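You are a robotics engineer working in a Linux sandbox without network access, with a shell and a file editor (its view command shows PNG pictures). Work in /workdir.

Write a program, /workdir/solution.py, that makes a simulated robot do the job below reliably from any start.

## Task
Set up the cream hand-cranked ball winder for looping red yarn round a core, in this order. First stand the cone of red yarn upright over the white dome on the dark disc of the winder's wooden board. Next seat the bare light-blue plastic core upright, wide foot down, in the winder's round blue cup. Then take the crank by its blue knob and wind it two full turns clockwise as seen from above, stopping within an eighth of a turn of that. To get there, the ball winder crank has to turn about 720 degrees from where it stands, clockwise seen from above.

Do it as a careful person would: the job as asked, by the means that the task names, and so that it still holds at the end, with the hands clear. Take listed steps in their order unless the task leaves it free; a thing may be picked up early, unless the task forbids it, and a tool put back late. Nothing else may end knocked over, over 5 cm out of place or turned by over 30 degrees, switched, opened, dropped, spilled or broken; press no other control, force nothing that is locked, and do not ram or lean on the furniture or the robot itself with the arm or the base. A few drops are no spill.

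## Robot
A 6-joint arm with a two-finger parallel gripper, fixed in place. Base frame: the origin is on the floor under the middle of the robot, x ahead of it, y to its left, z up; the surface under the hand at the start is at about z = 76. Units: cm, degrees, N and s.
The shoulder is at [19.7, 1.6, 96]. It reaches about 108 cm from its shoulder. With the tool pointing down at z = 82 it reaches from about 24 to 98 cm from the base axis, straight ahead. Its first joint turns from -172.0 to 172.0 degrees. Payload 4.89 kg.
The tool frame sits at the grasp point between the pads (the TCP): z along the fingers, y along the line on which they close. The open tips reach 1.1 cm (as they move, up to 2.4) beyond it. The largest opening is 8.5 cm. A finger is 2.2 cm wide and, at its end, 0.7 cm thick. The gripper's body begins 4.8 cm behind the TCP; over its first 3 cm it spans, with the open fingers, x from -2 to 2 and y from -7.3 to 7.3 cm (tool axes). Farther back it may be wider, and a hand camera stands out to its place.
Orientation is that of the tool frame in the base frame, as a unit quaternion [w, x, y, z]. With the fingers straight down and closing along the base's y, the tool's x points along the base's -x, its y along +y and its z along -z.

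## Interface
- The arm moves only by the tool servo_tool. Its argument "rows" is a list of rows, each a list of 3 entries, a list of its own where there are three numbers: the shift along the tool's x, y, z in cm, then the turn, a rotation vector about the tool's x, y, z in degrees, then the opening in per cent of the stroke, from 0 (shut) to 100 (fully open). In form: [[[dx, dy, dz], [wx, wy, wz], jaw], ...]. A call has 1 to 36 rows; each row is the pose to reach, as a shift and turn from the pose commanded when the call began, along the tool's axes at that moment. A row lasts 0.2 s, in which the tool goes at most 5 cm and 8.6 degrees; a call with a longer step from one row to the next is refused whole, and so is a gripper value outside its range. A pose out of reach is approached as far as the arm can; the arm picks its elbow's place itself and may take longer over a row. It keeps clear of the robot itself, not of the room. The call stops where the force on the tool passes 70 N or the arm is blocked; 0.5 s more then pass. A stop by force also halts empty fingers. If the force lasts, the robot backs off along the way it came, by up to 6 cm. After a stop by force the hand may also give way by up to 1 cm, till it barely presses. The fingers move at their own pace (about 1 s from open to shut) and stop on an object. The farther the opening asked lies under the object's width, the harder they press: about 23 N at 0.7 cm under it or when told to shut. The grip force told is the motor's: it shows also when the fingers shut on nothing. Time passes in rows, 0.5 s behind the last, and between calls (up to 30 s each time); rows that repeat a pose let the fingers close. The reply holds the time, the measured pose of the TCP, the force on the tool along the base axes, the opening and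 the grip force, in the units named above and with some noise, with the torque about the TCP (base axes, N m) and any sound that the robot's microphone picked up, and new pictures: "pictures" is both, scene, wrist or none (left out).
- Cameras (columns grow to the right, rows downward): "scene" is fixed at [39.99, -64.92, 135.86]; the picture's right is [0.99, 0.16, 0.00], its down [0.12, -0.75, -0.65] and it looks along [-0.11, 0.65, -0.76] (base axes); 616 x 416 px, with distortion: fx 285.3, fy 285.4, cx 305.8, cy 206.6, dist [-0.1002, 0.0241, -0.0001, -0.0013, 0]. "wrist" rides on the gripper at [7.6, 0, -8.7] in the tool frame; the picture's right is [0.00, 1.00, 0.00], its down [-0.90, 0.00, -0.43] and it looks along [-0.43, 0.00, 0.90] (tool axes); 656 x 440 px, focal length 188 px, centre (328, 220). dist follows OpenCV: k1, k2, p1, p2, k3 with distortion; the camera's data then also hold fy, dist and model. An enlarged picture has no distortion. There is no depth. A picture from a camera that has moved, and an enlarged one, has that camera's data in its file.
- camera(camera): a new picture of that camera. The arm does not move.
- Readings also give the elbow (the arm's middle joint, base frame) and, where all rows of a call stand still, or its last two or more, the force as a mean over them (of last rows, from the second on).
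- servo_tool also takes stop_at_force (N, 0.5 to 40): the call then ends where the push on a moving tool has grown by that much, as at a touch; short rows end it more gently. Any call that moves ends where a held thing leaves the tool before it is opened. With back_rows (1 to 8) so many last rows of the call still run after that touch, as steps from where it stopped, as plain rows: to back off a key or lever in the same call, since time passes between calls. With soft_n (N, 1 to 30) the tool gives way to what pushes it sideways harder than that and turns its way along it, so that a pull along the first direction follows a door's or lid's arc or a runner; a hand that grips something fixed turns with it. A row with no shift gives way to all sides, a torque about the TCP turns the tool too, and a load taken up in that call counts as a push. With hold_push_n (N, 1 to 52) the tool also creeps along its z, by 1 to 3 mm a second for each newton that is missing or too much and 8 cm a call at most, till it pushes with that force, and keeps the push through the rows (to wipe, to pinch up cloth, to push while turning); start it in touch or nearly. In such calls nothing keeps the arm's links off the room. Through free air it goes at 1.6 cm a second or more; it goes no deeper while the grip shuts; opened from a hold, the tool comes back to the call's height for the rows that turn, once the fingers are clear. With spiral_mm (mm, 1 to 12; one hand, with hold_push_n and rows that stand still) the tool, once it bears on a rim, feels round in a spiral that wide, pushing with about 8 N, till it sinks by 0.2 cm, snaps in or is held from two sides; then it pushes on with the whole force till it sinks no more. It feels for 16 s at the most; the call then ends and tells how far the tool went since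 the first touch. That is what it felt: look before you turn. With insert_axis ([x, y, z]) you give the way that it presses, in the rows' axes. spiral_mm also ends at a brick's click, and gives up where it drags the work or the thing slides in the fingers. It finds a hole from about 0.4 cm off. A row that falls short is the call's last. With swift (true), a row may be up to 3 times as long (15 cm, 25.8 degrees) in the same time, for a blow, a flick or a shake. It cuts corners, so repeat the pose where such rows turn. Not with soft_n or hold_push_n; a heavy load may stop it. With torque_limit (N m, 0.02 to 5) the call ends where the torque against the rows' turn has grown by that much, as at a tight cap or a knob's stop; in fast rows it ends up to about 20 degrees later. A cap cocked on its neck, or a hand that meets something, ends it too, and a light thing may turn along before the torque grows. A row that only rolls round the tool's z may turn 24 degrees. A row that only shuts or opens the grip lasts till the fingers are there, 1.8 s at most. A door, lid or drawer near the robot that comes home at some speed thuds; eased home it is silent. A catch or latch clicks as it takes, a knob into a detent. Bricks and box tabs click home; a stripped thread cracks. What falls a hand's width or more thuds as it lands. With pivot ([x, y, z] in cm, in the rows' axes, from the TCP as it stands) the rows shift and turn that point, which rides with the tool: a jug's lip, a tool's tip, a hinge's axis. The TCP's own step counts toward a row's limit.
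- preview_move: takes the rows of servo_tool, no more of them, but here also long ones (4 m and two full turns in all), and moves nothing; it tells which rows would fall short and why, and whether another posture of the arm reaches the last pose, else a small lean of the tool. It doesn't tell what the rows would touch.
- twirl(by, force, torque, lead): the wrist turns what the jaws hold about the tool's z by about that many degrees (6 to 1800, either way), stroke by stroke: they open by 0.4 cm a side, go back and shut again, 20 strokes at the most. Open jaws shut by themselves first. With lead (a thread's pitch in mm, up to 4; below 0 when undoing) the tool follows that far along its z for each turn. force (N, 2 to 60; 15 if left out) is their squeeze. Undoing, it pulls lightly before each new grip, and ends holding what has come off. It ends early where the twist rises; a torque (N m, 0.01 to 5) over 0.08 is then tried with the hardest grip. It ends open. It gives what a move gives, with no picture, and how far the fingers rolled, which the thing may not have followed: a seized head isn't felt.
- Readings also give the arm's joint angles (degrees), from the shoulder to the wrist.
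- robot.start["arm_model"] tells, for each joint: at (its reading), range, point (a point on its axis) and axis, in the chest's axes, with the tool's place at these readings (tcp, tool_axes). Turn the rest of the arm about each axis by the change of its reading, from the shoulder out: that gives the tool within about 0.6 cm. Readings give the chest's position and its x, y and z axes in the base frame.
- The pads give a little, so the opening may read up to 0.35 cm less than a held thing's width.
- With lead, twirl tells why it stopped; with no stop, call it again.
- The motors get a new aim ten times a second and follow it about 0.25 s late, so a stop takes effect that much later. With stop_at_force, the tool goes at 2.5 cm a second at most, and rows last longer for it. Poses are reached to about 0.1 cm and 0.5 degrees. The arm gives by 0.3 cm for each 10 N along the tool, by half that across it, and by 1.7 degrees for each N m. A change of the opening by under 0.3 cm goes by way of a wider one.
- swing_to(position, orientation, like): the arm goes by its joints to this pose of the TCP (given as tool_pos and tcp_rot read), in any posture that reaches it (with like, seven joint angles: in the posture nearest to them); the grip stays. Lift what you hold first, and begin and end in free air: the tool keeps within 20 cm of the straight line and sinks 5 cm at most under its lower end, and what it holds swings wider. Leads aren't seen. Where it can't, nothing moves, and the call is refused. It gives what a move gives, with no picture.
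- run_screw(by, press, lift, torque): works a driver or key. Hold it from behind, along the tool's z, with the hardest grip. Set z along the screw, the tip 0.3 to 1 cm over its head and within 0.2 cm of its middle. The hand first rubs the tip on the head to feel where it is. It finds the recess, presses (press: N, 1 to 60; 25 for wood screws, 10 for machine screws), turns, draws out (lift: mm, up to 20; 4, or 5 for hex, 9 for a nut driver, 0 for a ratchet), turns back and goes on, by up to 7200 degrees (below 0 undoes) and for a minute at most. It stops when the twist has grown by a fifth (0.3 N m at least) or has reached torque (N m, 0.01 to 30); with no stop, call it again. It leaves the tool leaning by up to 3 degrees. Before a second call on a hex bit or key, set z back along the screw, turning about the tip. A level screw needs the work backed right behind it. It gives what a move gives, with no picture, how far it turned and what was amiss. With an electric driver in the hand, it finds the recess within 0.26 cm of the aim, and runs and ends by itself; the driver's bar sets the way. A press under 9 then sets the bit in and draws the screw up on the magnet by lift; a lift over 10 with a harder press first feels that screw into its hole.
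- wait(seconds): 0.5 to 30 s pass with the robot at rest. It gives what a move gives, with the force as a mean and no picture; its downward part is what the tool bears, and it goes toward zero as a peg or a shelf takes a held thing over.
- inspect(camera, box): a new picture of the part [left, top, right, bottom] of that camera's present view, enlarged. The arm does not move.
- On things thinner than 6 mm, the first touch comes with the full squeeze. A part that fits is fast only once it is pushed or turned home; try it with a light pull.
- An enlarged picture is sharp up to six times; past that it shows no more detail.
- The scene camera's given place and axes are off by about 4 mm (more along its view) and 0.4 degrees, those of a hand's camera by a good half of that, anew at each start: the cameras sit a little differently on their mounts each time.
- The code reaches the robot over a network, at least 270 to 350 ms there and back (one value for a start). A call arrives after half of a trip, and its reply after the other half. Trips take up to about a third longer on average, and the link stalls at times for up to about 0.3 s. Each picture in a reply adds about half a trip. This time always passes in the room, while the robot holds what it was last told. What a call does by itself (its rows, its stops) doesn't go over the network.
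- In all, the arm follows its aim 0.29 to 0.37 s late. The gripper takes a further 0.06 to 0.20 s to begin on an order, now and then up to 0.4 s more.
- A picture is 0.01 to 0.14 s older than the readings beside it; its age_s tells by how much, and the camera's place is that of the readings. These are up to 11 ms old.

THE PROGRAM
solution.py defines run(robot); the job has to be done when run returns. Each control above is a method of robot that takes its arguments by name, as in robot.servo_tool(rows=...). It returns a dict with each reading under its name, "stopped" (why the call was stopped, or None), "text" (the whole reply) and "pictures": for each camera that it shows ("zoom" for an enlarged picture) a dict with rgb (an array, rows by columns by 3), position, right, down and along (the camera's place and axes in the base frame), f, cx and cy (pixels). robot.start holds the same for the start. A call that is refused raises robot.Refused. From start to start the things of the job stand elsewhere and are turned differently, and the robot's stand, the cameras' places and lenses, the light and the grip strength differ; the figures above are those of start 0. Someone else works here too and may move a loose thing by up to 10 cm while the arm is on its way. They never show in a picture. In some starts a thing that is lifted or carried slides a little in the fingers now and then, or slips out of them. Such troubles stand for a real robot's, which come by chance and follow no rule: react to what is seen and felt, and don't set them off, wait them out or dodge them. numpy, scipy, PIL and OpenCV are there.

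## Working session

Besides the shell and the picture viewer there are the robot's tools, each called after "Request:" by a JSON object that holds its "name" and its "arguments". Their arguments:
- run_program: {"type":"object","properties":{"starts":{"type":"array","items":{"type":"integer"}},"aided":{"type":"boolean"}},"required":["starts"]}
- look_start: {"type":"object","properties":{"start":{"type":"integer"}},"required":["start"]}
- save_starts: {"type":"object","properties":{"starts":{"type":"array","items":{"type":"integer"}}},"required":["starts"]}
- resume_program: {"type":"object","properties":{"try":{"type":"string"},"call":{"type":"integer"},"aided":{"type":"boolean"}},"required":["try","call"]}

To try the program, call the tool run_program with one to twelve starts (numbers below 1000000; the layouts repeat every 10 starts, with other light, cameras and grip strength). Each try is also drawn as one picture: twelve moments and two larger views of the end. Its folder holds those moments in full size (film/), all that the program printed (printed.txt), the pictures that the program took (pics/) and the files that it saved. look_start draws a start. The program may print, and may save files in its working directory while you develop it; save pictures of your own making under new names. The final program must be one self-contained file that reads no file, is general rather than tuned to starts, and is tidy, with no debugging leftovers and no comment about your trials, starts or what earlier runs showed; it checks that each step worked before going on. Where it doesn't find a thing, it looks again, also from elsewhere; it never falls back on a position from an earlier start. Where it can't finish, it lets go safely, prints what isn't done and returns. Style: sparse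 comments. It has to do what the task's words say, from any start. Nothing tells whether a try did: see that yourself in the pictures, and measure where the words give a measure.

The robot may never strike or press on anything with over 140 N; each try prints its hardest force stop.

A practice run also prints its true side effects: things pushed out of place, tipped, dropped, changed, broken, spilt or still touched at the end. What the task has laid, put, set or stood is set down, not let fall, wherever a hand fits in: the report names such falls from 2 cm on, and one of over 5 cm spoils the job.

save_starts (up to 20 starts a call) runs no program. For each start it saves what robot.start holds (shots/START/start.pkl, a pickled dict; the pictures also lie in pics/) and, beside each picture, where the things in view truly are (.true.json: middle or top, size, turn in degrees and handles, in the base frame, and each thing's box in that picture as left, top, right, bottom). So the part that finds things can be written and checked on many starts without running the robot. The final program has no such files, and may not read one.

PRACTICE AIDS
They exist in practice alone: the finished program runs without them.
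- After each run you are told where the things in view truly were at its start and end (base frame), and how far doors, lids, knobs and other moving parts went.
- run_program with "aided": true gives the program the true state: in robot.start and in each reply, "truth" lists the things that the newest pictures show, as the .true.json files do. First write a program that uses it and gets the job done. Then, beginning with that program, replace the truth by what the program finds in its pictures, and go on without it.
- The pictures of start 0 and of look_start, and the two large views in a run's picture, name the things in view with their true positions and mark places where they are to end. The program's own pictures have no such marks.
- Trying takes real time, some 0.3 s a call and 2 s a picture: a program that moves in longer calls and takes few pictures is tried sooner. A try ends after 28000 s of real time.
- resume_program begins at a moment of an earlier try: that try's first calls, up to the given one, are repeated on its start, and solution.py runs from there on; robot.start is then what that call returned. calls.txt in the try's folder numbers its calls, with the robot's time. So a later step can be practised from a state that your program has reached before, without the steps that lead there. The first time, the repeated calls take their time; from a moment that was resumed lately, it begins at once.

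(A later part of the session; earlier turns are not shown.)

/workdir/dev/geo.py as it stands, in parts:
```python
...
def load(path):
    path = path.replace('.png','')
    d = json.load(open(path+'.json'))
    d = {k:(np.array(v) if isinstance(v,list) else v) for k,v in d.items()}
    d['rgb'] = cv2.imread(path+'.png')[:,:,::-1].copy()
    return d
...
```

```bash
cd /workdir; cat dev/vis0.py; cat dev/geo.py; cat dev/mont.py; cat dev/cal3.py
```

```text
import numpy as np, cv2
from scipy.ndimage import map_coordinates
UP = np.array([0,0,1.0])
def unit(v): return v/np.linalg.norm(v,axis=-1,keepdims=True)
class Shot:
    def __init__(s, pic):
        s.rgb = cv2.GaussianBlur(pic['rgb'].astype(np.float32),(0,0),0.8); s.raw=pic['rgb']
        s.origin = np.array(pic['position'],float); s.axes = np.array([pic['right'],pic['down'],pic['along']],float)
        s.f = pic['f']; s.c = np.array([pic['cx'],pic['cy']])-0.5; s.mount=np.zeros(6); s.b={}
    def project(s,P,mount=None):
        m = s.mount if mount is None else mount
        Q = (P-s.origin)@s.axes.T
        Q = Q+m[:3]+np.cross(np.radians(m[3:]),Q)
        return Q[...,:2]/np.maximum(Q[...,2:],0.5)*s.f+s.c
    def colour(s,name):
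        r,g,b = s.rgb.transpose(2,0,1); t=r+g+b+15
        if name=='red': return (r-g>0.25*t), r-g
        if name=='blue': return (b-r>0.13*t)&(b-g>0.22*(b-r)), b-r
        if name=='disc': return r<0.55*np.median(r[(r-b>0.15*t)&(r-g<0.2*t)]), -r
    def border(s,name):
        if name in s.b: return s.b[name]
        m,ch = s.colour(name)
        m = cv2.morphologyEx(m.astype(np.uint8),cv2.MORPH_OPEN,np.ones((3,3)))
        soft = cv2.GaussianBlur(m.astype(np.float32),(0,0),2)
        cs = cv2.findContours(m,cv2.RETR_LIST,cv2.CHAIN_APPROX_NONE)[0]
        p = np.vstack([c[::3,0] for c in cs])
        H,W=m.shape
        p = p[(p.min(1)>3)&(p[:,0]<W-4)&(p[:,1]<H-4)]
        gy,gx=np.gradient(soft); n=-unit(np.c_[gx[p[:,1],p[:,0]],gy[p[:,1],p[:,0]]]+1e-9)
        st=np.arange(-4,4.01,.5); q=p[:,None]+n[:,None]*st[:,None]
        d=np.maximum(-np.gradient(map_coordinates(ch,[q[...,1],q[...,0]],order=1,mode='nearest'),axis=1),0)**3+1e-9
        s.b[name]=(p+n*((d@st)/d.sum(1))[:,None],n)
        return s.b[name]
def solid(shape,foot,axis=UP):
    e1=unit(np.cross(axis,[0.3,0.8,0.52])); e2=np.cross(axis,e1)
    t=np.linspace(0,2*np.pi,48,endpoint=False); ring=np.outer(np.cos(t),e1)+np.outer(np.sin(t),e2)
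    return [np.vstack([foot+h*axis+r*ring for h,r in part]) for part in shape]
def match(parts,p):
    best=None; base=0
    for uv in parts:
        i=cv2.convexHull(uv.astype(np.float32),returnPoints=False)[:,0]; j=np.roll(i,-1)
        e=uv[j]-uv[i]; L=np.linalg.norm(e,axis=1)+1e-9; n=np.c_[e[:,1],-e[:,0]]/L[:,None]
        D=p@n.T-(uv[i]*n).sum(1); D[:,L<1e-3]=-1e9; k=D.argmax(1)
        t=np.clip(((p-uv[i][k])*e[k]).sum(1)/L[k]**2,0,1)
        row=np.c_[D[np.arange(len(p)),k],n[k],i[k]+base,j[k]+base,t]; base+=len(uv)
        best=row if best is None else np.where(row[:,:1]<best[:,:1],row,best)
    return best
def adjust(x0,spread,sights,gates=(20,20,10,10,5,5,3,3,2,2)):
    x0=np.array(x0,float); x=x0.copy(); spread=np.array(spread,float)
    for gate in gates:
        A=np.diag(1/spread**2); b=(x0-x)/spread**2; info=[]
        for (p,n),draw in sights:
            parts=draw(x); m=match(parts,p); ok=(abs(m[:,0])<2*gate)&((m[:,1:3]*n).sum(1)>0.75); m=m[ok]
            uv=np.vstack(parts); i,j,t=m[:,3].astype(int),m[:,4].astype(int),m[:,5:]
            J=[]
            for k in range(len(x)):
                d=(np.vstack(draw(x+1e-3*np.eye(len(x))[k]))-uv)*1e3
                J.append(((d[i]*(1-t)+d[j]*t)*m[:,1:3]).sum(1))
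            J=np.array(J); w=(1-(m[:,0]/(2*gate))**2)**2/9
            A+=(J*w)@J.T; b+=(J*w)@m[:,0]; info.append((len(m),round(float(np.mean(m[:,0])),2),round(float(np.std(m[:,0])),2)))
        x+=np.linalg.solve(A,b)
    return x,info,np.sqrt(np.diag(np.linalg.inv(A)))
def overlay(shot,parts,name=None):
    im=shot.raw[:,:,::-1].copy()
    if name:
        for q in shot.border(name)[0]: cv2.circle(im,tuple(np.round(q).astype(int).tolist()),1,(255,0,255),-1)
    for uv in parts: cv2.polylines(im,[cv2.convexHull(np.round(uv*16).astype(np.int32))],True,(0,255,0),1,cv2.LINE_AA,4)
    return im
import json, numpy as np, cv2
def load(path):
    path = path.replace('.png','')
    d = json.load(open(path+'.json'))
    d = {k:(np.array(v) if isinstance(v,list) else v) for k,v in d.items()}
    d['rgb'] = cv2.imread(path+'.png')[:,:,::-1].copy()
    return d
def proj(c, P):
    Q = (np.atleast_2d(P)-c['position'])@np.array([c['right'],c['down'],c['along']]).T
    return np.c_[Q[:,0]/Q[:,2]*c['f']+c['cx'], Q[:,1]/Q[:,2]*c['f']+c['cy']]
def ray(c,u,v):
    d = c['along']+c['right']*(u-c['cx'])/c['f']+c['down']*(v-c['cy'])/c['f']
    return d/np.linalg.norm(d)
def atz(c,u,v,z):
    d = ray(c,u,v); return c['position']+d*(z-c['position'][2])/d[2]
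def circ(x,y,z,r,n=90):
    t=np.linspace(0,2*np.pi,n); return np.c_[x+r*np.cos(t),y+r*np.sin(t),z+0*t]
def draw(c, circles):
    im=c['rgb'][:,:,::-1].copy()
    for k in circles:
        for q in proj(c,circ(*k,n=60)):
            cv2.circle(im,(int(round(q[0]-.5)),int(round(q[1]-.5))),1,(0,255,0),-1)
    return im
import sys
from PIL import Image
out, cols = sys.argv[1], int(sys.argv[2])
ims = [Image.open(f).convert('RGB') for f in sys.argv[3:]]
w = max(i.width for i in ims); h = max(i.height for i in ims)
W = Image.new('RGB', (w*cols, h*((len(ims)+cols-1)//cols)))
for k, i in enumerate(ims): W.paste(i, (w*(k%cols), h*(k//cols)))
W.save(out)
import sys,pickle; sys.path.insert(0,'dev')
from vis0 import *
M=pickle.load(open('runs/005_start7/meta.pkl','rb')); S=[Shot(m[3]) for m in M]
for s in S: s.mount=np.load('/tmp/mount7.npy')
o=np.array([59.53,-18.46]); eu=np.array([1,-1])/2**.5; ev=np.array([1,1])/2**.5
K=14
u,v=np.meshgrid(np.arange(-22,24,1/K),np.arange(21,-12,-1/K))
for k,(i,z) in enumerate([(0,77.2),(0,80.0),(4,89.0),(4,77.2),(8,80.0),(8,89.0)]):
    P=np.dstack([o[0]+u*eu[0]+v*ev[0],o[1]+u*eu[1]+v*ev[1],0*u+z])
    uv=S[i].project(P).astype(np.float32)
    im=cv2.remap(S[i].raw[:,:,::-1],uv[...,0],uv[...,1],cv2.INTER_CUBIC)
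    for a in range(-20,24,5): cv2.line(im,((a+22)*K,0),((a+22)*K,999),(0,255,0),1); cv2.putText(im,str(a),((a+22)*K,12),0,.5,(0,255,255))
    for a in range(-10,21,5): cv2.line(im,(0,(21-a)*K),(999,(21-a)*K),(0,255,0),1); cv2.putText(im,str(a),(0,(21-a)*K),0,.5,(0,255,255))
    cv2.imwrite(f'/tmp/r{k}.png',im)
```

```bash
cd /workdir; sed -n '/^def run/,$p' solution.py; cat shots/0/pics/000_scene.true.json | head -c 5000
```

```text
def run(robot):
    a = Arm(robot)
    T = robot.start['truth']
    chuck = np.array(find(T,'ball winder chuck','top')[0]['top']); wy = find(T,'ball winder chuck','top')[0]['yaw']
    seat = np.array(find(T,'ball winder cone seat')[0]['top'])
    piv = np.array(find(T,'ball winder crank')[0]['pivot']); knob = np.array(find(T,'ball winder crank')[0]['handles'][0])
    side = (wy-90) % 360
    st = {}
    def note(T):
        for t in find(T,'small yarn cone'):
            st['red' if abs((t['yaw']-wy+180)%360-180) > 1 else 'blue'] = t
        for t in find(T,'ball winder core'): st['core'] = t
    note(T)
    def tell(tag):
        a.show(tag)
        if tag in ('view','crank','grip','above'): note(a.last.get('truth',[])); return
        T = a.last.get('truth',[]); note(T)
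        print('    ', [(t['name'][-4:], t['centre'], t['yaw'], t['tilt']) for t in T if t['name'] in ('small yarn cone','ball winder core')], [l for l in a.last['text'].split('\n') if l.split(':')[0] not in ('clock','tool_pos','tcp_rot','wrist_force','moment','finger_gap','grasp_force','joint angles','elbow','chest position','chest axes',"joints allow a turn about the tool's z of",'mean force')])
    def lost():
        a.last = robot.wait(seconds=3); a.move(a.p+[0,0,1], pictures='both'); tell('LOST')
    def approach(key, zs, R):
        for _ in range(3):
            c = np.array(st[key]['centre'])
            for z in zs:
                a.move(np.array([*c[:2],0])+z, R, pictures='wrist'); tell('over')
                if np.linalg.norm(np.array(st[key]['centre'])-c) > 0.3:
                    print('MOVED', c, st[key]['centre']); a.move(np.array([*c[:2],0])+zs[0], R); break
            else: return c
    a.move([*a.p[:2],110])
    def zoom(cam, pic, P, r):
        q = np.array(P)-pic['position']; d = q@pic['along']
        u, v, h = pic['cx']+pic['f']*(q@pic['right'])/d, pic['cy']+pic['f']*(q@pic['down'])/d, pic['f']*r/d
        H, W = pic['rgb'].shape[:2]
        z = robot.inspect(camera=cam, box=[max(0,u-1.5*h), max(0,v-h), min(W,u+1.5*h), min(H,v+h)])
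        meta.append((cam, a.p, a.R, z['pictures']['zoom'], a.last['joint angles'], a.last['finger_gap']))
    meta = []
    mid = (chuck+seat+knob)/3
    for az, lean, dist in ((90,0,30),(210,0,30),(10,0,30),(side,-35,30),(side+50,-35,30)):
        R = tool_R(az, lean)
        d = R@np.array([-0.2,0,0.98])
        a.move(mid-d*dist-R@np.array([7.6,0,-8.7]), R, hold=2, pictures='wrist'); tell('view')
        meta.append(('wide', a.p, a.R, a.last['pictures']['wrist'], a.last['joint angles'], a.last['finger_gap']))
        for P, r in ((chuck+[0,0,1],5),(seat+[0,0,1],6.5),((knob+piv)/2,6)):
            zoom('wrist', a.last['pictures']['wrist'], P, r)
        if lean: zoom('wrist', a.last['pictures']['wrist'], find(T,'ball winder guide arm')[0]['centre'], 9)
    for az in (100,190):
        a.move([55,-20,106], tool_R(az), pictures='scene')
        zoom('scene', a.last['pictures']['scene'], a.p+[0,0,7], 12)
    meta.append(('wide', a.p, a.R, a.last['pictures']['scene'], a.last['joint angles'], a.last['finger_gap']))
    R = tool_R(side+90)
    cone = approach('red', [106*UP, 97*UP], R)
    a.trim()
    a.move([*cone[:2],90], R, step=1.5); tell('down')
    a.grip(0, pictures='wrist'); tell('grip')
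    ok = a.move([*cone[:2],109.5], R, step=2, hold=3, pictures='wrist'); tell('lift')
    if not ok: return lost()
    ok = a.move([*seat[:2],109.5], R, step=2, hold=3, pictures='wrist'); tell('carry')
    if not ok: return lost()
    zoom('wrist', a.last['pictures']['wrist'], a.p-[0,0,3], 7)
    a.move(a.ap, pictures='scene'); zoom('scene', a.last['pictures']['scene'], a.p-[0,0,3], 14)
    ok = a.move([*seat[:2],97], R, step=2, hold=3, pictures='wrist'); tell('lower')
    if not ok: return lost()
    a.trim()
    a.move([*seat[:2],90], R, step=0.4, stop_at_force=5); tell('set')
    a.grip(100)
    a.move([*seat[:2],106], R, pictures='wrist'); tell('clear')
    core = np.array(st['core']['centre'])
    az = np.degrees(np.arctan2(core[1], core[0]-6))+180
    for lean in range(0,45,5):
        R = tool_R(az, -lean)
        if ik(np.array([*core[:2], 83.5]), R)[0] < 80.7: break
    print('lean', lean)
    back = -R[:,2]+0.25*R[:,0]*[1,1,0]
    core = approach('core', [83.5*UP+20*back, 83.5*UP+5*back], R); g = np.array([*core[:2], 83.5])
    a.trim()
    a.move(g, R, step=1.5); tell('down')
    a.grip(0, pictures='wrist'); tell('grip')
    ok = a.move(g+24*back, R, step=2, hold=3, pictures='wrist'); tell('lift')
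    if not ok: return lost()
    R = tool_R(side, -lean)
    ok = a.move([*chuck[:2],105.5], R, step=2, hold=3, pictures='wrist'); tell('carry')
    if not ok: return lost()
    zoom('wrist', a.last['pictures']['wrist'], a.p-[0,0,2], 5)
    a.move(a.ap, pictures='scene'); zoom('scene', a.last['pictures']['scene'], a.p-[0,0,0], 10)
    pickle.dump(meta, open('meta.pkl','wb'))
    ok = a.move([*chuck[:2],92.5], R, step=2, hold=3, pictures='wrist'); tell('lower')
    if not ok: return lost()
    a.trim()
    a.move([*chuck[:2],87], R, step=0.3, stop_at_force=5); tell('set')
    a.grip(70)
    a.move(a.p-8*R[:,2], R, pictures='wrist'); tell('clear')
    ang = np.degrees(np.arctan2(*(knob-piv)[1::-1]))
    at = lambda t, z: np.array([piv[0]+5*np.cos(np.radians(t)), piv[1]+5*np.sin(np.radians(t)), z])
    for k in range(4):
        off = min((0,180), key=lambda o: abs(ik(at(ang,85), tool_R(ang+o))[2]+90))
        a.move(at(ang,96), tool_R(ang+off), pictures='wrist'); tell('above'); print(find(a.last['truth'],'ball winder crank'))
        if a.last['joint angles'][6] > -15: print('no range')
        a.move(at(ang,84.8), step=2); a.trim()
        a.grip(0); tell('grip')
        for j in range(2):
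            ok = a.follow([(at(t,84.8), tool_R(t+off)) for t in ang-np.arange(1,16)*6]); tell('crank')
            ang -= 90
            if not ok: break
        a.grip(60); a.move(at(ang,96))
        if not ok: break
    a.move(a.p+[0,0,10], pictures='wrist'); tell('end')
{"time_s": 0.0, "things": [{"name": "small yarn cone", "centre": [38.2, -30.7, 84.7], "size": [8.2, 8.2, 17.4], "yaw": -135.0, "tilt": 0, "foot_top_z": [76.0, 93.4], "box": [304, 208, 340, 277]}, {"name": "ball winder cone seat", "top": [66.1, -29.3, 77.8], "size": [8.0, 8.0], "yaw": 135.0}, {"name": "ball winder core", "centre": [88.9, -27.5, 80.7], "size": [5.8, 5.8, 9.5], "yaw": 82.0, "tilt": 0, "foot_top_z": [76.0, 85.5], "box": [517, 253, 562, 291]}, {"name": "ball winder chuck", "top": [56.0, -22.1, 81.4], "size": [6.2, 6.2], "yaw": 135.0}, {"name": "ball winder crank", "centre": [61.5, -6.3, 82.3], "handles": [[62.6, -5.3, 83.8]], "moves": "turns", "axis": [0.0, 0.0, -1.0], "pivot": [59.0, -8.8, 80.2], "now": 0.0, "shut_open": [0.0, 360.0], "box": [404, 173, 429, 200]}, {"name": "spool winder plug", "centre": [10.2, -60.8, 82.8], "size": [3.6, 4.0, 4.3], "yaw": 135.0, "tilt": 90, "foot_top_z": [80.8, 84.8], "box": [132, 352, 157, 380]}, {"name": "small yarn cone", "centre": [47.9, -36.6, 84.7], "size": [8.2, 8.2, 17.4], "yaw": 135.0, "tilt": 0, "foot_top_z": [76.0, 93.4], "box": [343, 238, 392, 308]}, {"name": "desk lamp plug", "centre": [17.0, -67.6, 82.8], "size": [3.6, 4.0, 4.3], "yaw": 135.0, "tilt": 90, "foot_top_z": [80.8, 84.8], "box": [148, 405, 176, 427]}, {"name": "spool winder cord", "centre": [28.6, -63.2, 76.6], "corners": [[10.9, -60.5, 78.5], [48.7, -62.9, 78.0], [48.7, -62.9, 78.0], [11.2, -59.5, 76.7]], "top_z": 79.8, "box": [154, 367, 359, 430]}, {"name": "spool winder guide arm",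 "centre": [54.4, -59.4, 89.0], "handles": [[52.7, -61.2, 92.7]], "moves": "turns", "axis": [0.0, 0.0, 1.0], "pivot": [56.2, -57.6, 82.2], "now": 0.0, "shut_open": [0.0, 75.0], "box": [377, 390, 431, 429]}, {"name": "desk lamp cord", "centre": [25.5, -70.7, 76.7], "corners": [[17.6, -67.4, 78.5], [36.1, -75.7, 76.8], [36.1, -75.7, 76.8], [18.5, -66.0, 76.4]], "top_z": 79.8, "box": [174, 416, 192, 428]}, {"name": "ball winder guide arm", "centre": [45.9, -16.3, 86.8], "handles": [[44.2, -18.0, 90.5]], "moves": "turns", "axis": [0.0, 0.0, 1.0], "pivot": [47.7, -14.5, 80.0], "now": 0.0, "shut_open": [0.0, 75.0], "box": [340, 181, 374, 209]}]}
```

```bash
cd /workdir; python dev/mont.py /tmp/a.png 3 shots/{0,1,2,3,4,5,6,7,8,9,10,11}/pics/000_scene.png; python dev/mont.py /tmp/b.png 3 shots/{0,1,2,3,4,5,6,7,8,9,10,11}/pics/000_wrist.png
```

```text
(no output)
```

View /tmp/a.png

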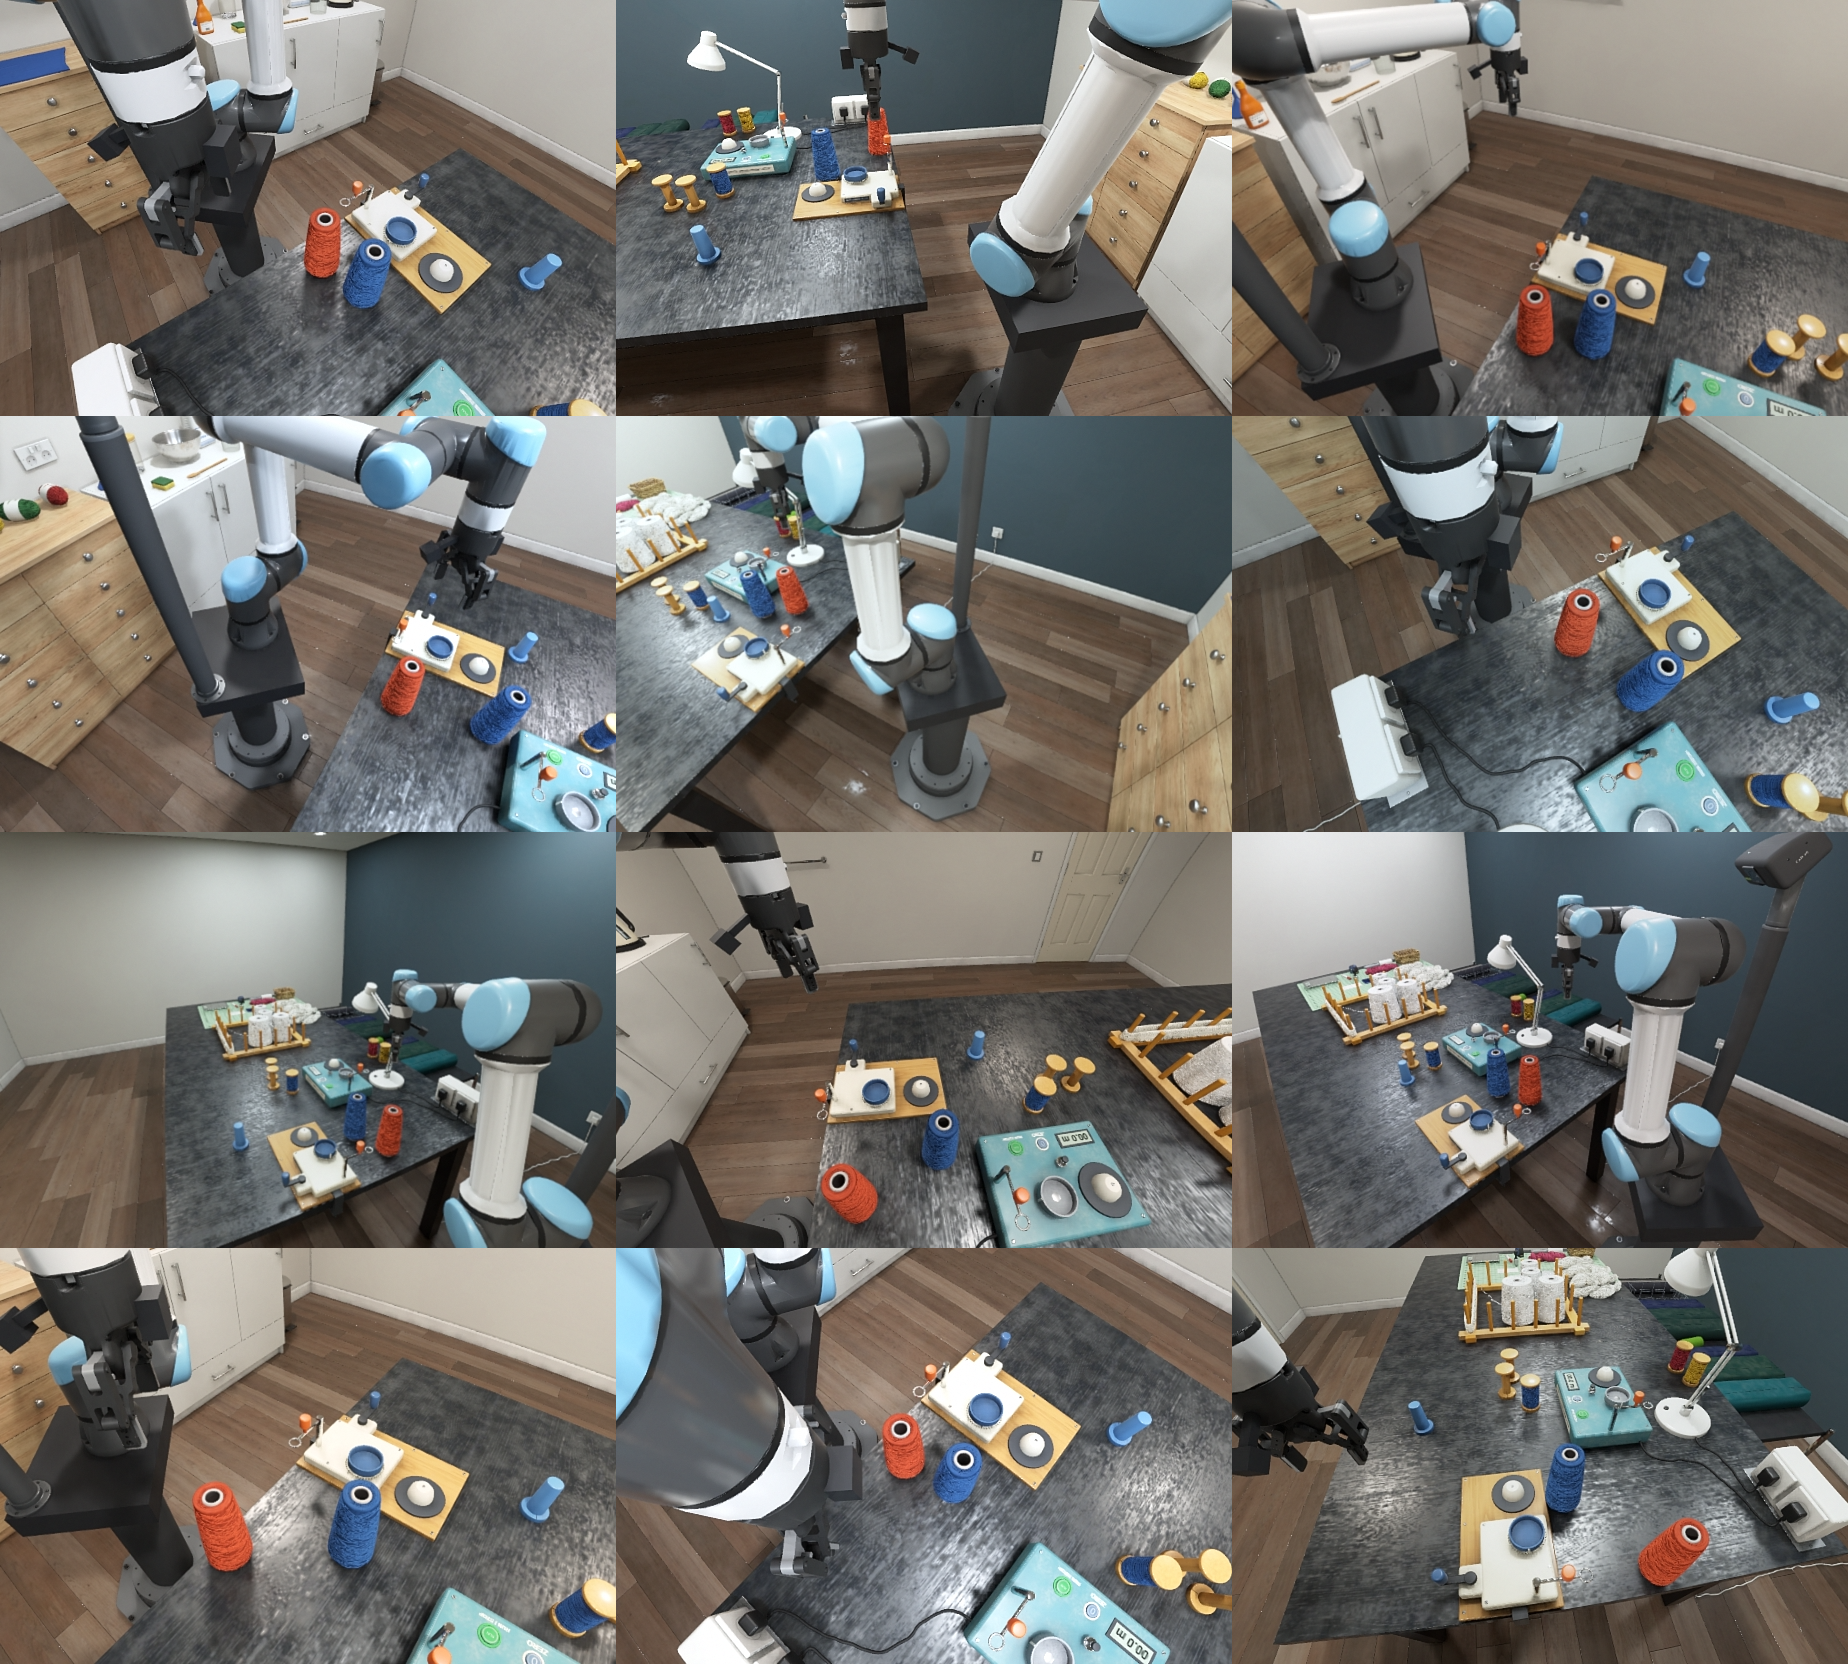

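View /tmp/b.png

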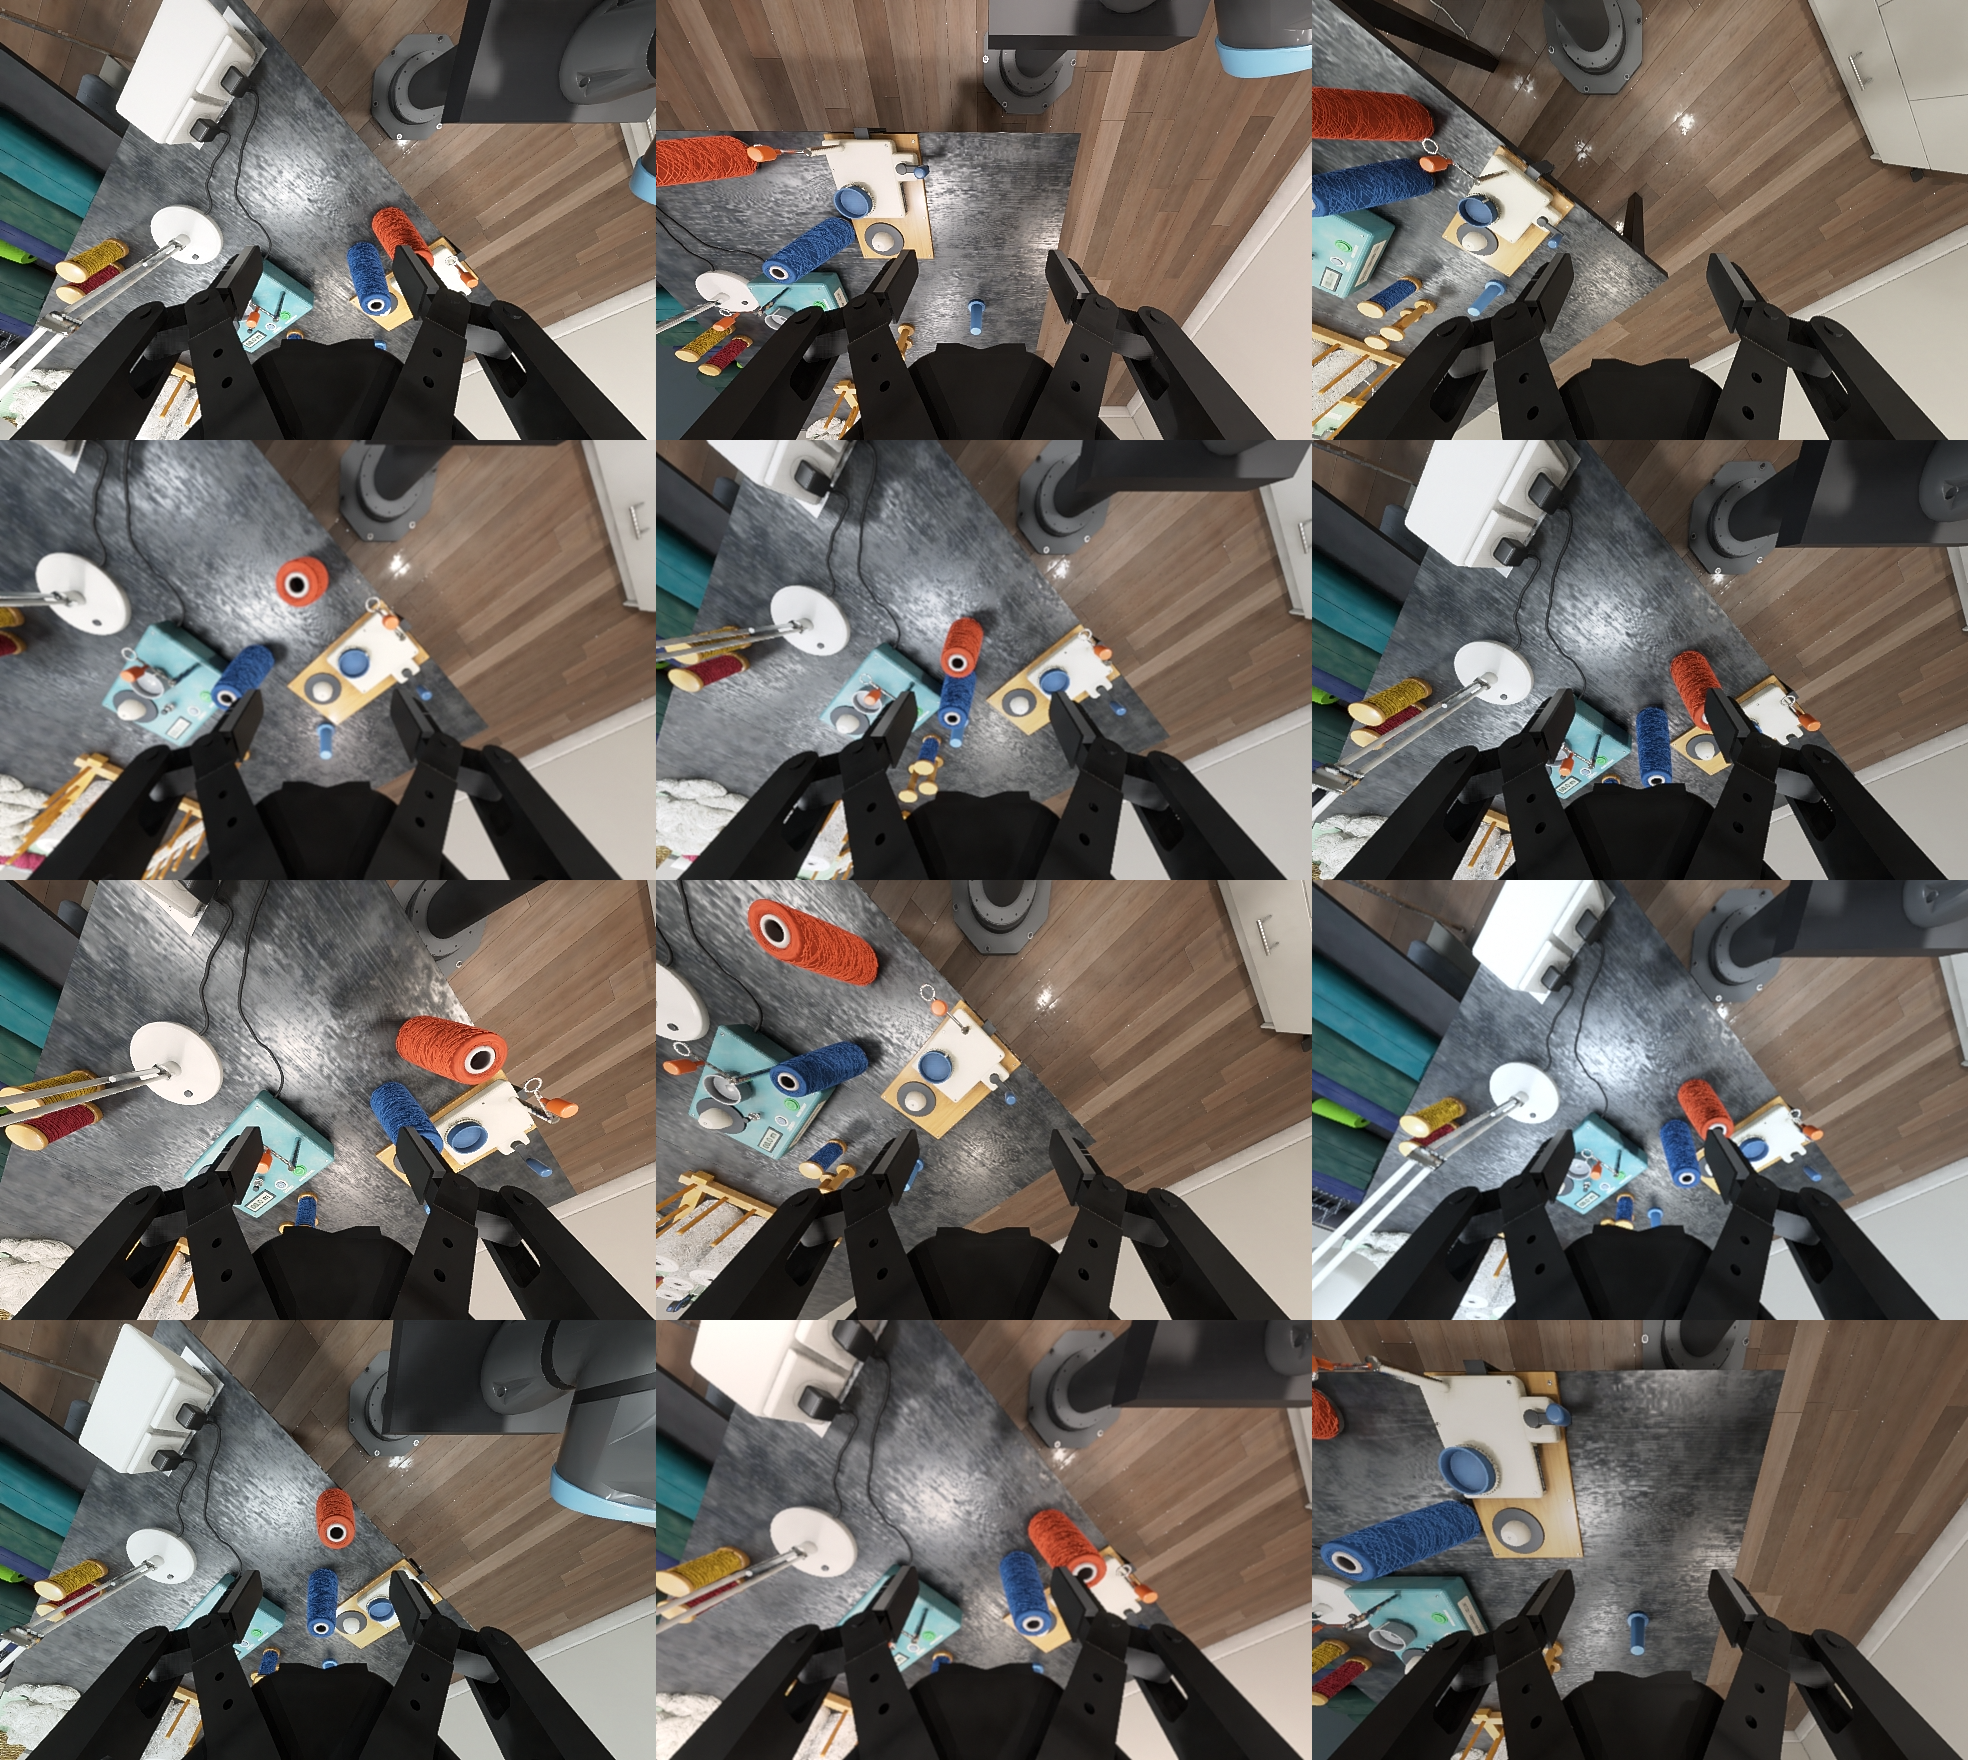

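```bash
cd /workdir; cat > dev/truth.py <<'E'
import json,pickle,numpy as np
def things(n):
    T=[]
    for c in ('scene','wrist'):
        T+=json.load(open(f'shots/{n}/pics/000_{c}.true.json'))['things']
    return T
def parse(T,out=None):
    out={} if out is None else out
    for t in T:
        if t['name']=='ball winder chuck' and 'top' in t: out['cup']=np.array(t['top']); out['yaw']=t['yaw']
        if t['name']=='ball winder cone seat': out['seat']=np.array(t['top'])
        if t['name']=='ball winder crank': out['pivot']=np.array(t['pivot']); out['knob']=np.array(t['handles'][0]); out['now']=t['now']
        if t['name']=='ball winder core': out['core']=np.array(t['centre']); out['core_tilt']=t['tilt']
    for t in T:
        if t['name']=='small yarn cone' and 'yaw' in out:
            k='red' if abs((t['yaw']-out['yaw']+180)%360-180)>1 else 'blue'
            out[k]=np.array(t['centre']); out[k+'_tilt']=t['tilt']
    return out
if __name__=='__main__':
    for n in range(20):
        s=pickle.load(open(f'shots/{n}/start.pkl','rb')); t=parse(things(n))
        print(n,s['tool_pos'],s['joint angles'],'cup',t['cup'][:2],t['yaw'],'red',t.get('red',[0,0])[:2],'blue',t.get('blue',[0,0])[:2],'core',t.get('core',[0,0])[:2], s['chest position'])
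E
python dev/truth.py; python - <<'E'
import pickle
s=pickle.load(open('/workdir/shots/3/start.pkl','rb'))
print(s.keys()); print(s['arm_model']); print({k:v for k,v in s['pictures']['scene'].items() if k!='rgb'}); print(s['text'])
E
```

```text
0 [24.98, -45.84, 110.07] [-83.2, -1.6, 0.0, 97.8, 96.2, 90.0, -83.2] cup [ 56.  -22.1] 135.0 red [ 38.2 -30.7] blue [ 47.9 -36.6] core [ 88.9 -27.5] [-0.01, 0.01, 95.99]
1 [38.25, -22.47, 112.24] [-54.8, -16.8, 0.0, 107.1, 90.4, 90.0, -54.8] cup [ 45.2 -51. ] -180.0 red [ 36.1 -77.2] blue [0, 0] core [ 83.9 -24.4] [-0.0, 0.02, 95.99]
2 [47.01, 21.36, 112.6] [10.7, -6.7, 0.0, 98.8, 92.1, 90.0, 10.7] cup [ 56. -15.] 135.0 red [ 37.3 -25.3] blue [0, 0] core [ 84.3 -24. ] [0.01, -0.01, 96.0]
3 [44.42, -28.13, 111.62] [-52.5, -4.6, 0.0, 98.3, 93.7, 90.0, -52.5] cup [ 56.  -22.1] 135.0 red [ 38.5 -32.2] blue [ 57.3 -46. ] core [ 82.2 -28.4] [-0.0, -0.0, 95.99]
4 [38.28, -39.79, 113.63] [-66.1, 0.3, 0.0, 90.6, 91.0, 90.0, -66.1] cup [ 56.  -22.1] 135.0 red [ 45.  -44.3] blue [ 57.3 -46. ] core [ 73.5 -47.4] [-0.01, -0.0, 96.0]
5 [27.6, -47.61, 106.66] [-80.5, 2.8, 0.0, 98.3, 101.1, 90.0, -80.5] cup [ 56.  -22.1] 135.0 red [ 40.3 -36.5] blue [ 55.9 -44.5] core [ 87.5 -40.3] [0.01, 0.01, 96.0]
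6 [42.45, -47.83, 105.68] [-65.5, 13.8, 0.0, 87.1, 100.9, 90.0, -65.6] cup [ 59.5 -18.5] 135.0 red [ 40.2 -30.9] blue [ 52.9 -34.5] core [ 90.  -14.9] [0.01, -0.0, 95.98]
7 [55.52, -7.58, 114.09] [-24.2, -1.2, 0.0, 91.5, 90.3, 90.0, -24.2] cup [ 59.5 -18.5] 135.0 red [ 39.2 -33. ] blue [ 58.7 -40.3] core [ 93.3 -30.5] [0.0, -0.01, 96.0]
8 [33.49, -48.51, 112.51] [-74.4, 6.7, 0.0, 85.5, 92.2, 90.0, -74.4] cup [ 59.5 -18.5] 135.0 red [ 45.5 -34.7] blue [ 57.3 -38.9] core [ 94. -43.] [-0.0, 0.01, 96.0]
9 [27.31, -33.4, 111.95] [-77.2, -16.3, 0.0, 107.2, 90.9, 90.0, -77.2] cup [ 59.5 -18.5] 135.0 red [ 31.3 -31.9] blue [ 53.  -34.6] core [ 92.8 -32.5] [-0.01, 0.01, 96.0]
10 [30.52, -44.35, 105.6] [-76.4, 0.9, 0.0, 101.9, 102.8, 90.0, -76.4] cup [ 56.  -22.1] 135.0 red [ 38.2 -30.7] blue [ 47.9 -36.6] core [ 88.9 -27.5] [-0.0, 0.0, 96.02]
11 [49.63, -23.59, 105.17] [-44.0, -0.5, 0.0, 104.0, 103.5, 90.1, -44.0] cup [ 45.2 -51. ] 180.0 red [ 36.1 -77.2] blue [ 55.  -60.7] core [ 83.9 -24.4] [0.01, 0.0, 96.03]
12 [42.12, -37.28, 106.03] [-60.9, 2.4, 0.0, 99.7, 102.1, 90.0, -60.9] cup [ 56. -15.] 135.0 red [ 37.3 -25.3] blue [ 49.3 -30.9] core [ 84.3 -24. ] [0.02, -0.0, 95.98]
13 [38.24, -34.83, 111.41] [-63.6, -4.8, 0.0, 98.8, 94.0, 90.0, -63.6] cup [ 56.  -22.1] 135.0 red [ 38.5 -32.2] blue [ 57.3 -46. ] core [ 82.2 -28.4] [-0.02, -0.01, 96.0]
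14 [23.98, -57.86, 108.45] [-85.5, 13.8, 0.0, 82.9, 96.8, 90.0, -85.5] cup [ 56.  -22.1] 135.0 red [ 45.  -44.3] blue [ 57.3 -46. ] core [ 73.5 -47.4] [-0.01, 0.01, 96.01]
15 [54.75, -12.04, 111.88] [-29.3, -1.0, 0.0, 94.6, 93.6, 90.0, -29.3] cup [ 56.  -22.1] 135.0 red [ 40.3 -36.5] blue [ 55.9 -44.5] core [ 87.5 -40.3] [0.01, 0.01, 96.0]
16 [48.93, -27.82, 106.88] [-48.1, 1.2, 0.0, 99.7, 100.9, 90.0, -48.1] cup [ 59.5 -18.5] 135.0 red [ 40.2 -30.9] blue [ 52.9 -34.5] core [ 90.  -14.9] [-0.01, 0.01, 96.01]
17 [53.85, 17.82, 107.86] [5.2, 0.8, 0.0, 98.6, 99.4, 90.0, 5.2] cup [ 59.5 -18.5] 135.0 red [ 39.2 -33. ] blue [0, 0] core [ 93.3 -30.5] [-0.0, 0.0, 95.99]
18 [56.06, 0.43, 113.82] [-15.0, -1.3, 0.0, 92.0, 90.7, 90.0, -15.0] cup [ 59.5 -18.5] 135.0 red [ 45.5 -34.7] blue [0, 0] core [ 94. -43.] [0.01, -0.0, 96.01]
19 [54.94, 19.99, 113.73] [7.6, 2.6, 0.0, 88.2, 90.8, 90.0, 7.6] cup [ 59.5 -18.5] 135.0 red [ 31.3 -31.9] blue [0, 0] core [ 92.8 -32.5] [-0.01, 0.0, 95.98]
dict_keys(['stopped', 'text', 'clock', 'tool_pos', 'tcp_rot', 'wrist_force', 'moment', 'finger_gap', 'grasp_force', 'joint angles', 'elbow', 'chest position', 'chest axes', 'pictures', 'arm_model'])
{'at': [-52.55, -4.61, 0.0, 98.33, 93.71, 90.0, -52.55], 'range': [[-170.0, 170.0], [-95.0, 112.0], [0.0, 0.0], [2.0, 164.0], [-66.0, 273.0], [-170.0, 170.0], [-175.0, 175.0]], 'point': [[6.0, 0.0, 0.0], [16.96, 8.39, 0.0], [16.96, 8.39, 0.0], [4.48, 3.14, 42.36], [28.27, -27.92, 39.82], [38.35, -20.19, 39.82], [44.43, -28.13, 29.82]], 'axis': [[0.0, 0.0, 1.0], [0.7938, 0.6081, 0.0], [0.0, 0.0, 0.0], [0.7938, 0.6081, 0.0], [-0.7938, -0.6081, 0.0], [-0.6081, 0.7938, 0.0001], [0.0, 0.0001, -1.0]], 'slides': [False, False, False, False, False, False, False], 'tcp': [44.43, -28.13, 15.61], 'tool_axes': [[-1.0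, 0.0, 0.0], [0.0, 1.0, 0.0001], [0.0, 0.0001, -1.0]]}
{'position': array([  5.02, -64.91, 151.86]), 'right': array([ 0.9644, -0.2643,  0.    ]), 'down': array([-0.1945, -0.7098, -0.677 ]), 'along': array([ 0.1789,  0.6529, -0.736 ]), 'f': 317.8, 'cx': 305.8, 'cy': 206.6, 'fy': 317.9, 'dist': array([-1.002e-01,  2.410e-02, -1.000e-04, -1.300e-03,  0.000e+00]), 'model': 'radial', 'age_s': 0.059}
clock: 0.0
tool_pos: [44.42, -28.13, 111.62]
tcp_rot: [0.0, 0.0, 1.0, 0.0]
wrist_force: [0.5, 0.3, -1.0]
moment: [0.0, -0.02, -0.04]
finger_gap: 8.54
grasp_force: 0.1
joint angles: [-52.5, -4.6, 0.0, 98.3, 93.7, 90.0, -52.5]
elbow: [4.55, 3.04, 138.39]
chest position: [-0.0, -0.0, 95.99]
chest axes: [[1.0, 0.0, 0.0], [0.0, 1.0, 0.0], [0.0, 0.0, 1.0]]
```

Request:
{"name": "save_starts", "arguments": {"starts": [20,21,22,23,24,25,26,27,28,29,30,31,32,33,34,35,36,37,38,39]}}

```text
shots/20: start.pkl, pics/000_scene.true.json, pics/000_wrist.true.json
shots/21: start.pkl, pics/000_scene.true.json, pics/000_wrist.true.json
shots/22: start.pkl, pics/000_scene.true.json, pics/000_wrist.true.json
shots/23: start.pkl, pics/000_scene.true.json, pics/000_wrist.true.json
shots/24: start.pkl, pics/000_scene.true.json, pics/000_wrist.true.json
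shots/25: start.pkl, pics/000_scene.true.json, pics/000_wrist.true.json
shots/26: start.pkl, pics/000_scene.true.json, pics/000_wrist.true.json
shots/27: start.pkl, pics/000_scene.true.json, pics/000_wrist.true.json
shots/28: start.pkl, pics/000_scene.true.json, pics/000_wrist.true.json
shots/29: start.pkl, pics/000_scene.true.json, pics/000_wrist.true.json
shots/30: start.pkl, pics/000_scene.true.json, pics/000_wrist.true.json
shots/31: start.pkl, pics/000_scene.true.json, pics/000_wrist.true.json
shots/32: start.pkl, pics/000_scene.true.json, pics/000_wrist.true.json
shots/33: start.pkl, pics/000_scene.true.json, pics/000_wrist.true.json
shots/34: start.pkl, pics/000_scene.true.json, pics/000_wrist.true.json
shots/35: start.pkl, pics/000_scene.true.json, pics/000_wrist.true.json
shots/36: start.pkl, pics/000_scene.true.json, pics/000_wrist.true.json
shots/37: start.pkl, pics/000_scene.true.json, pics/000_wrist.true.json
shots/38: start.pkl, pics/000_scene.true.json, pics/000_wrist.true.json
shots/39: start.pkl, pics/000_scene.true.json, pics/000_wrist.true.json
```

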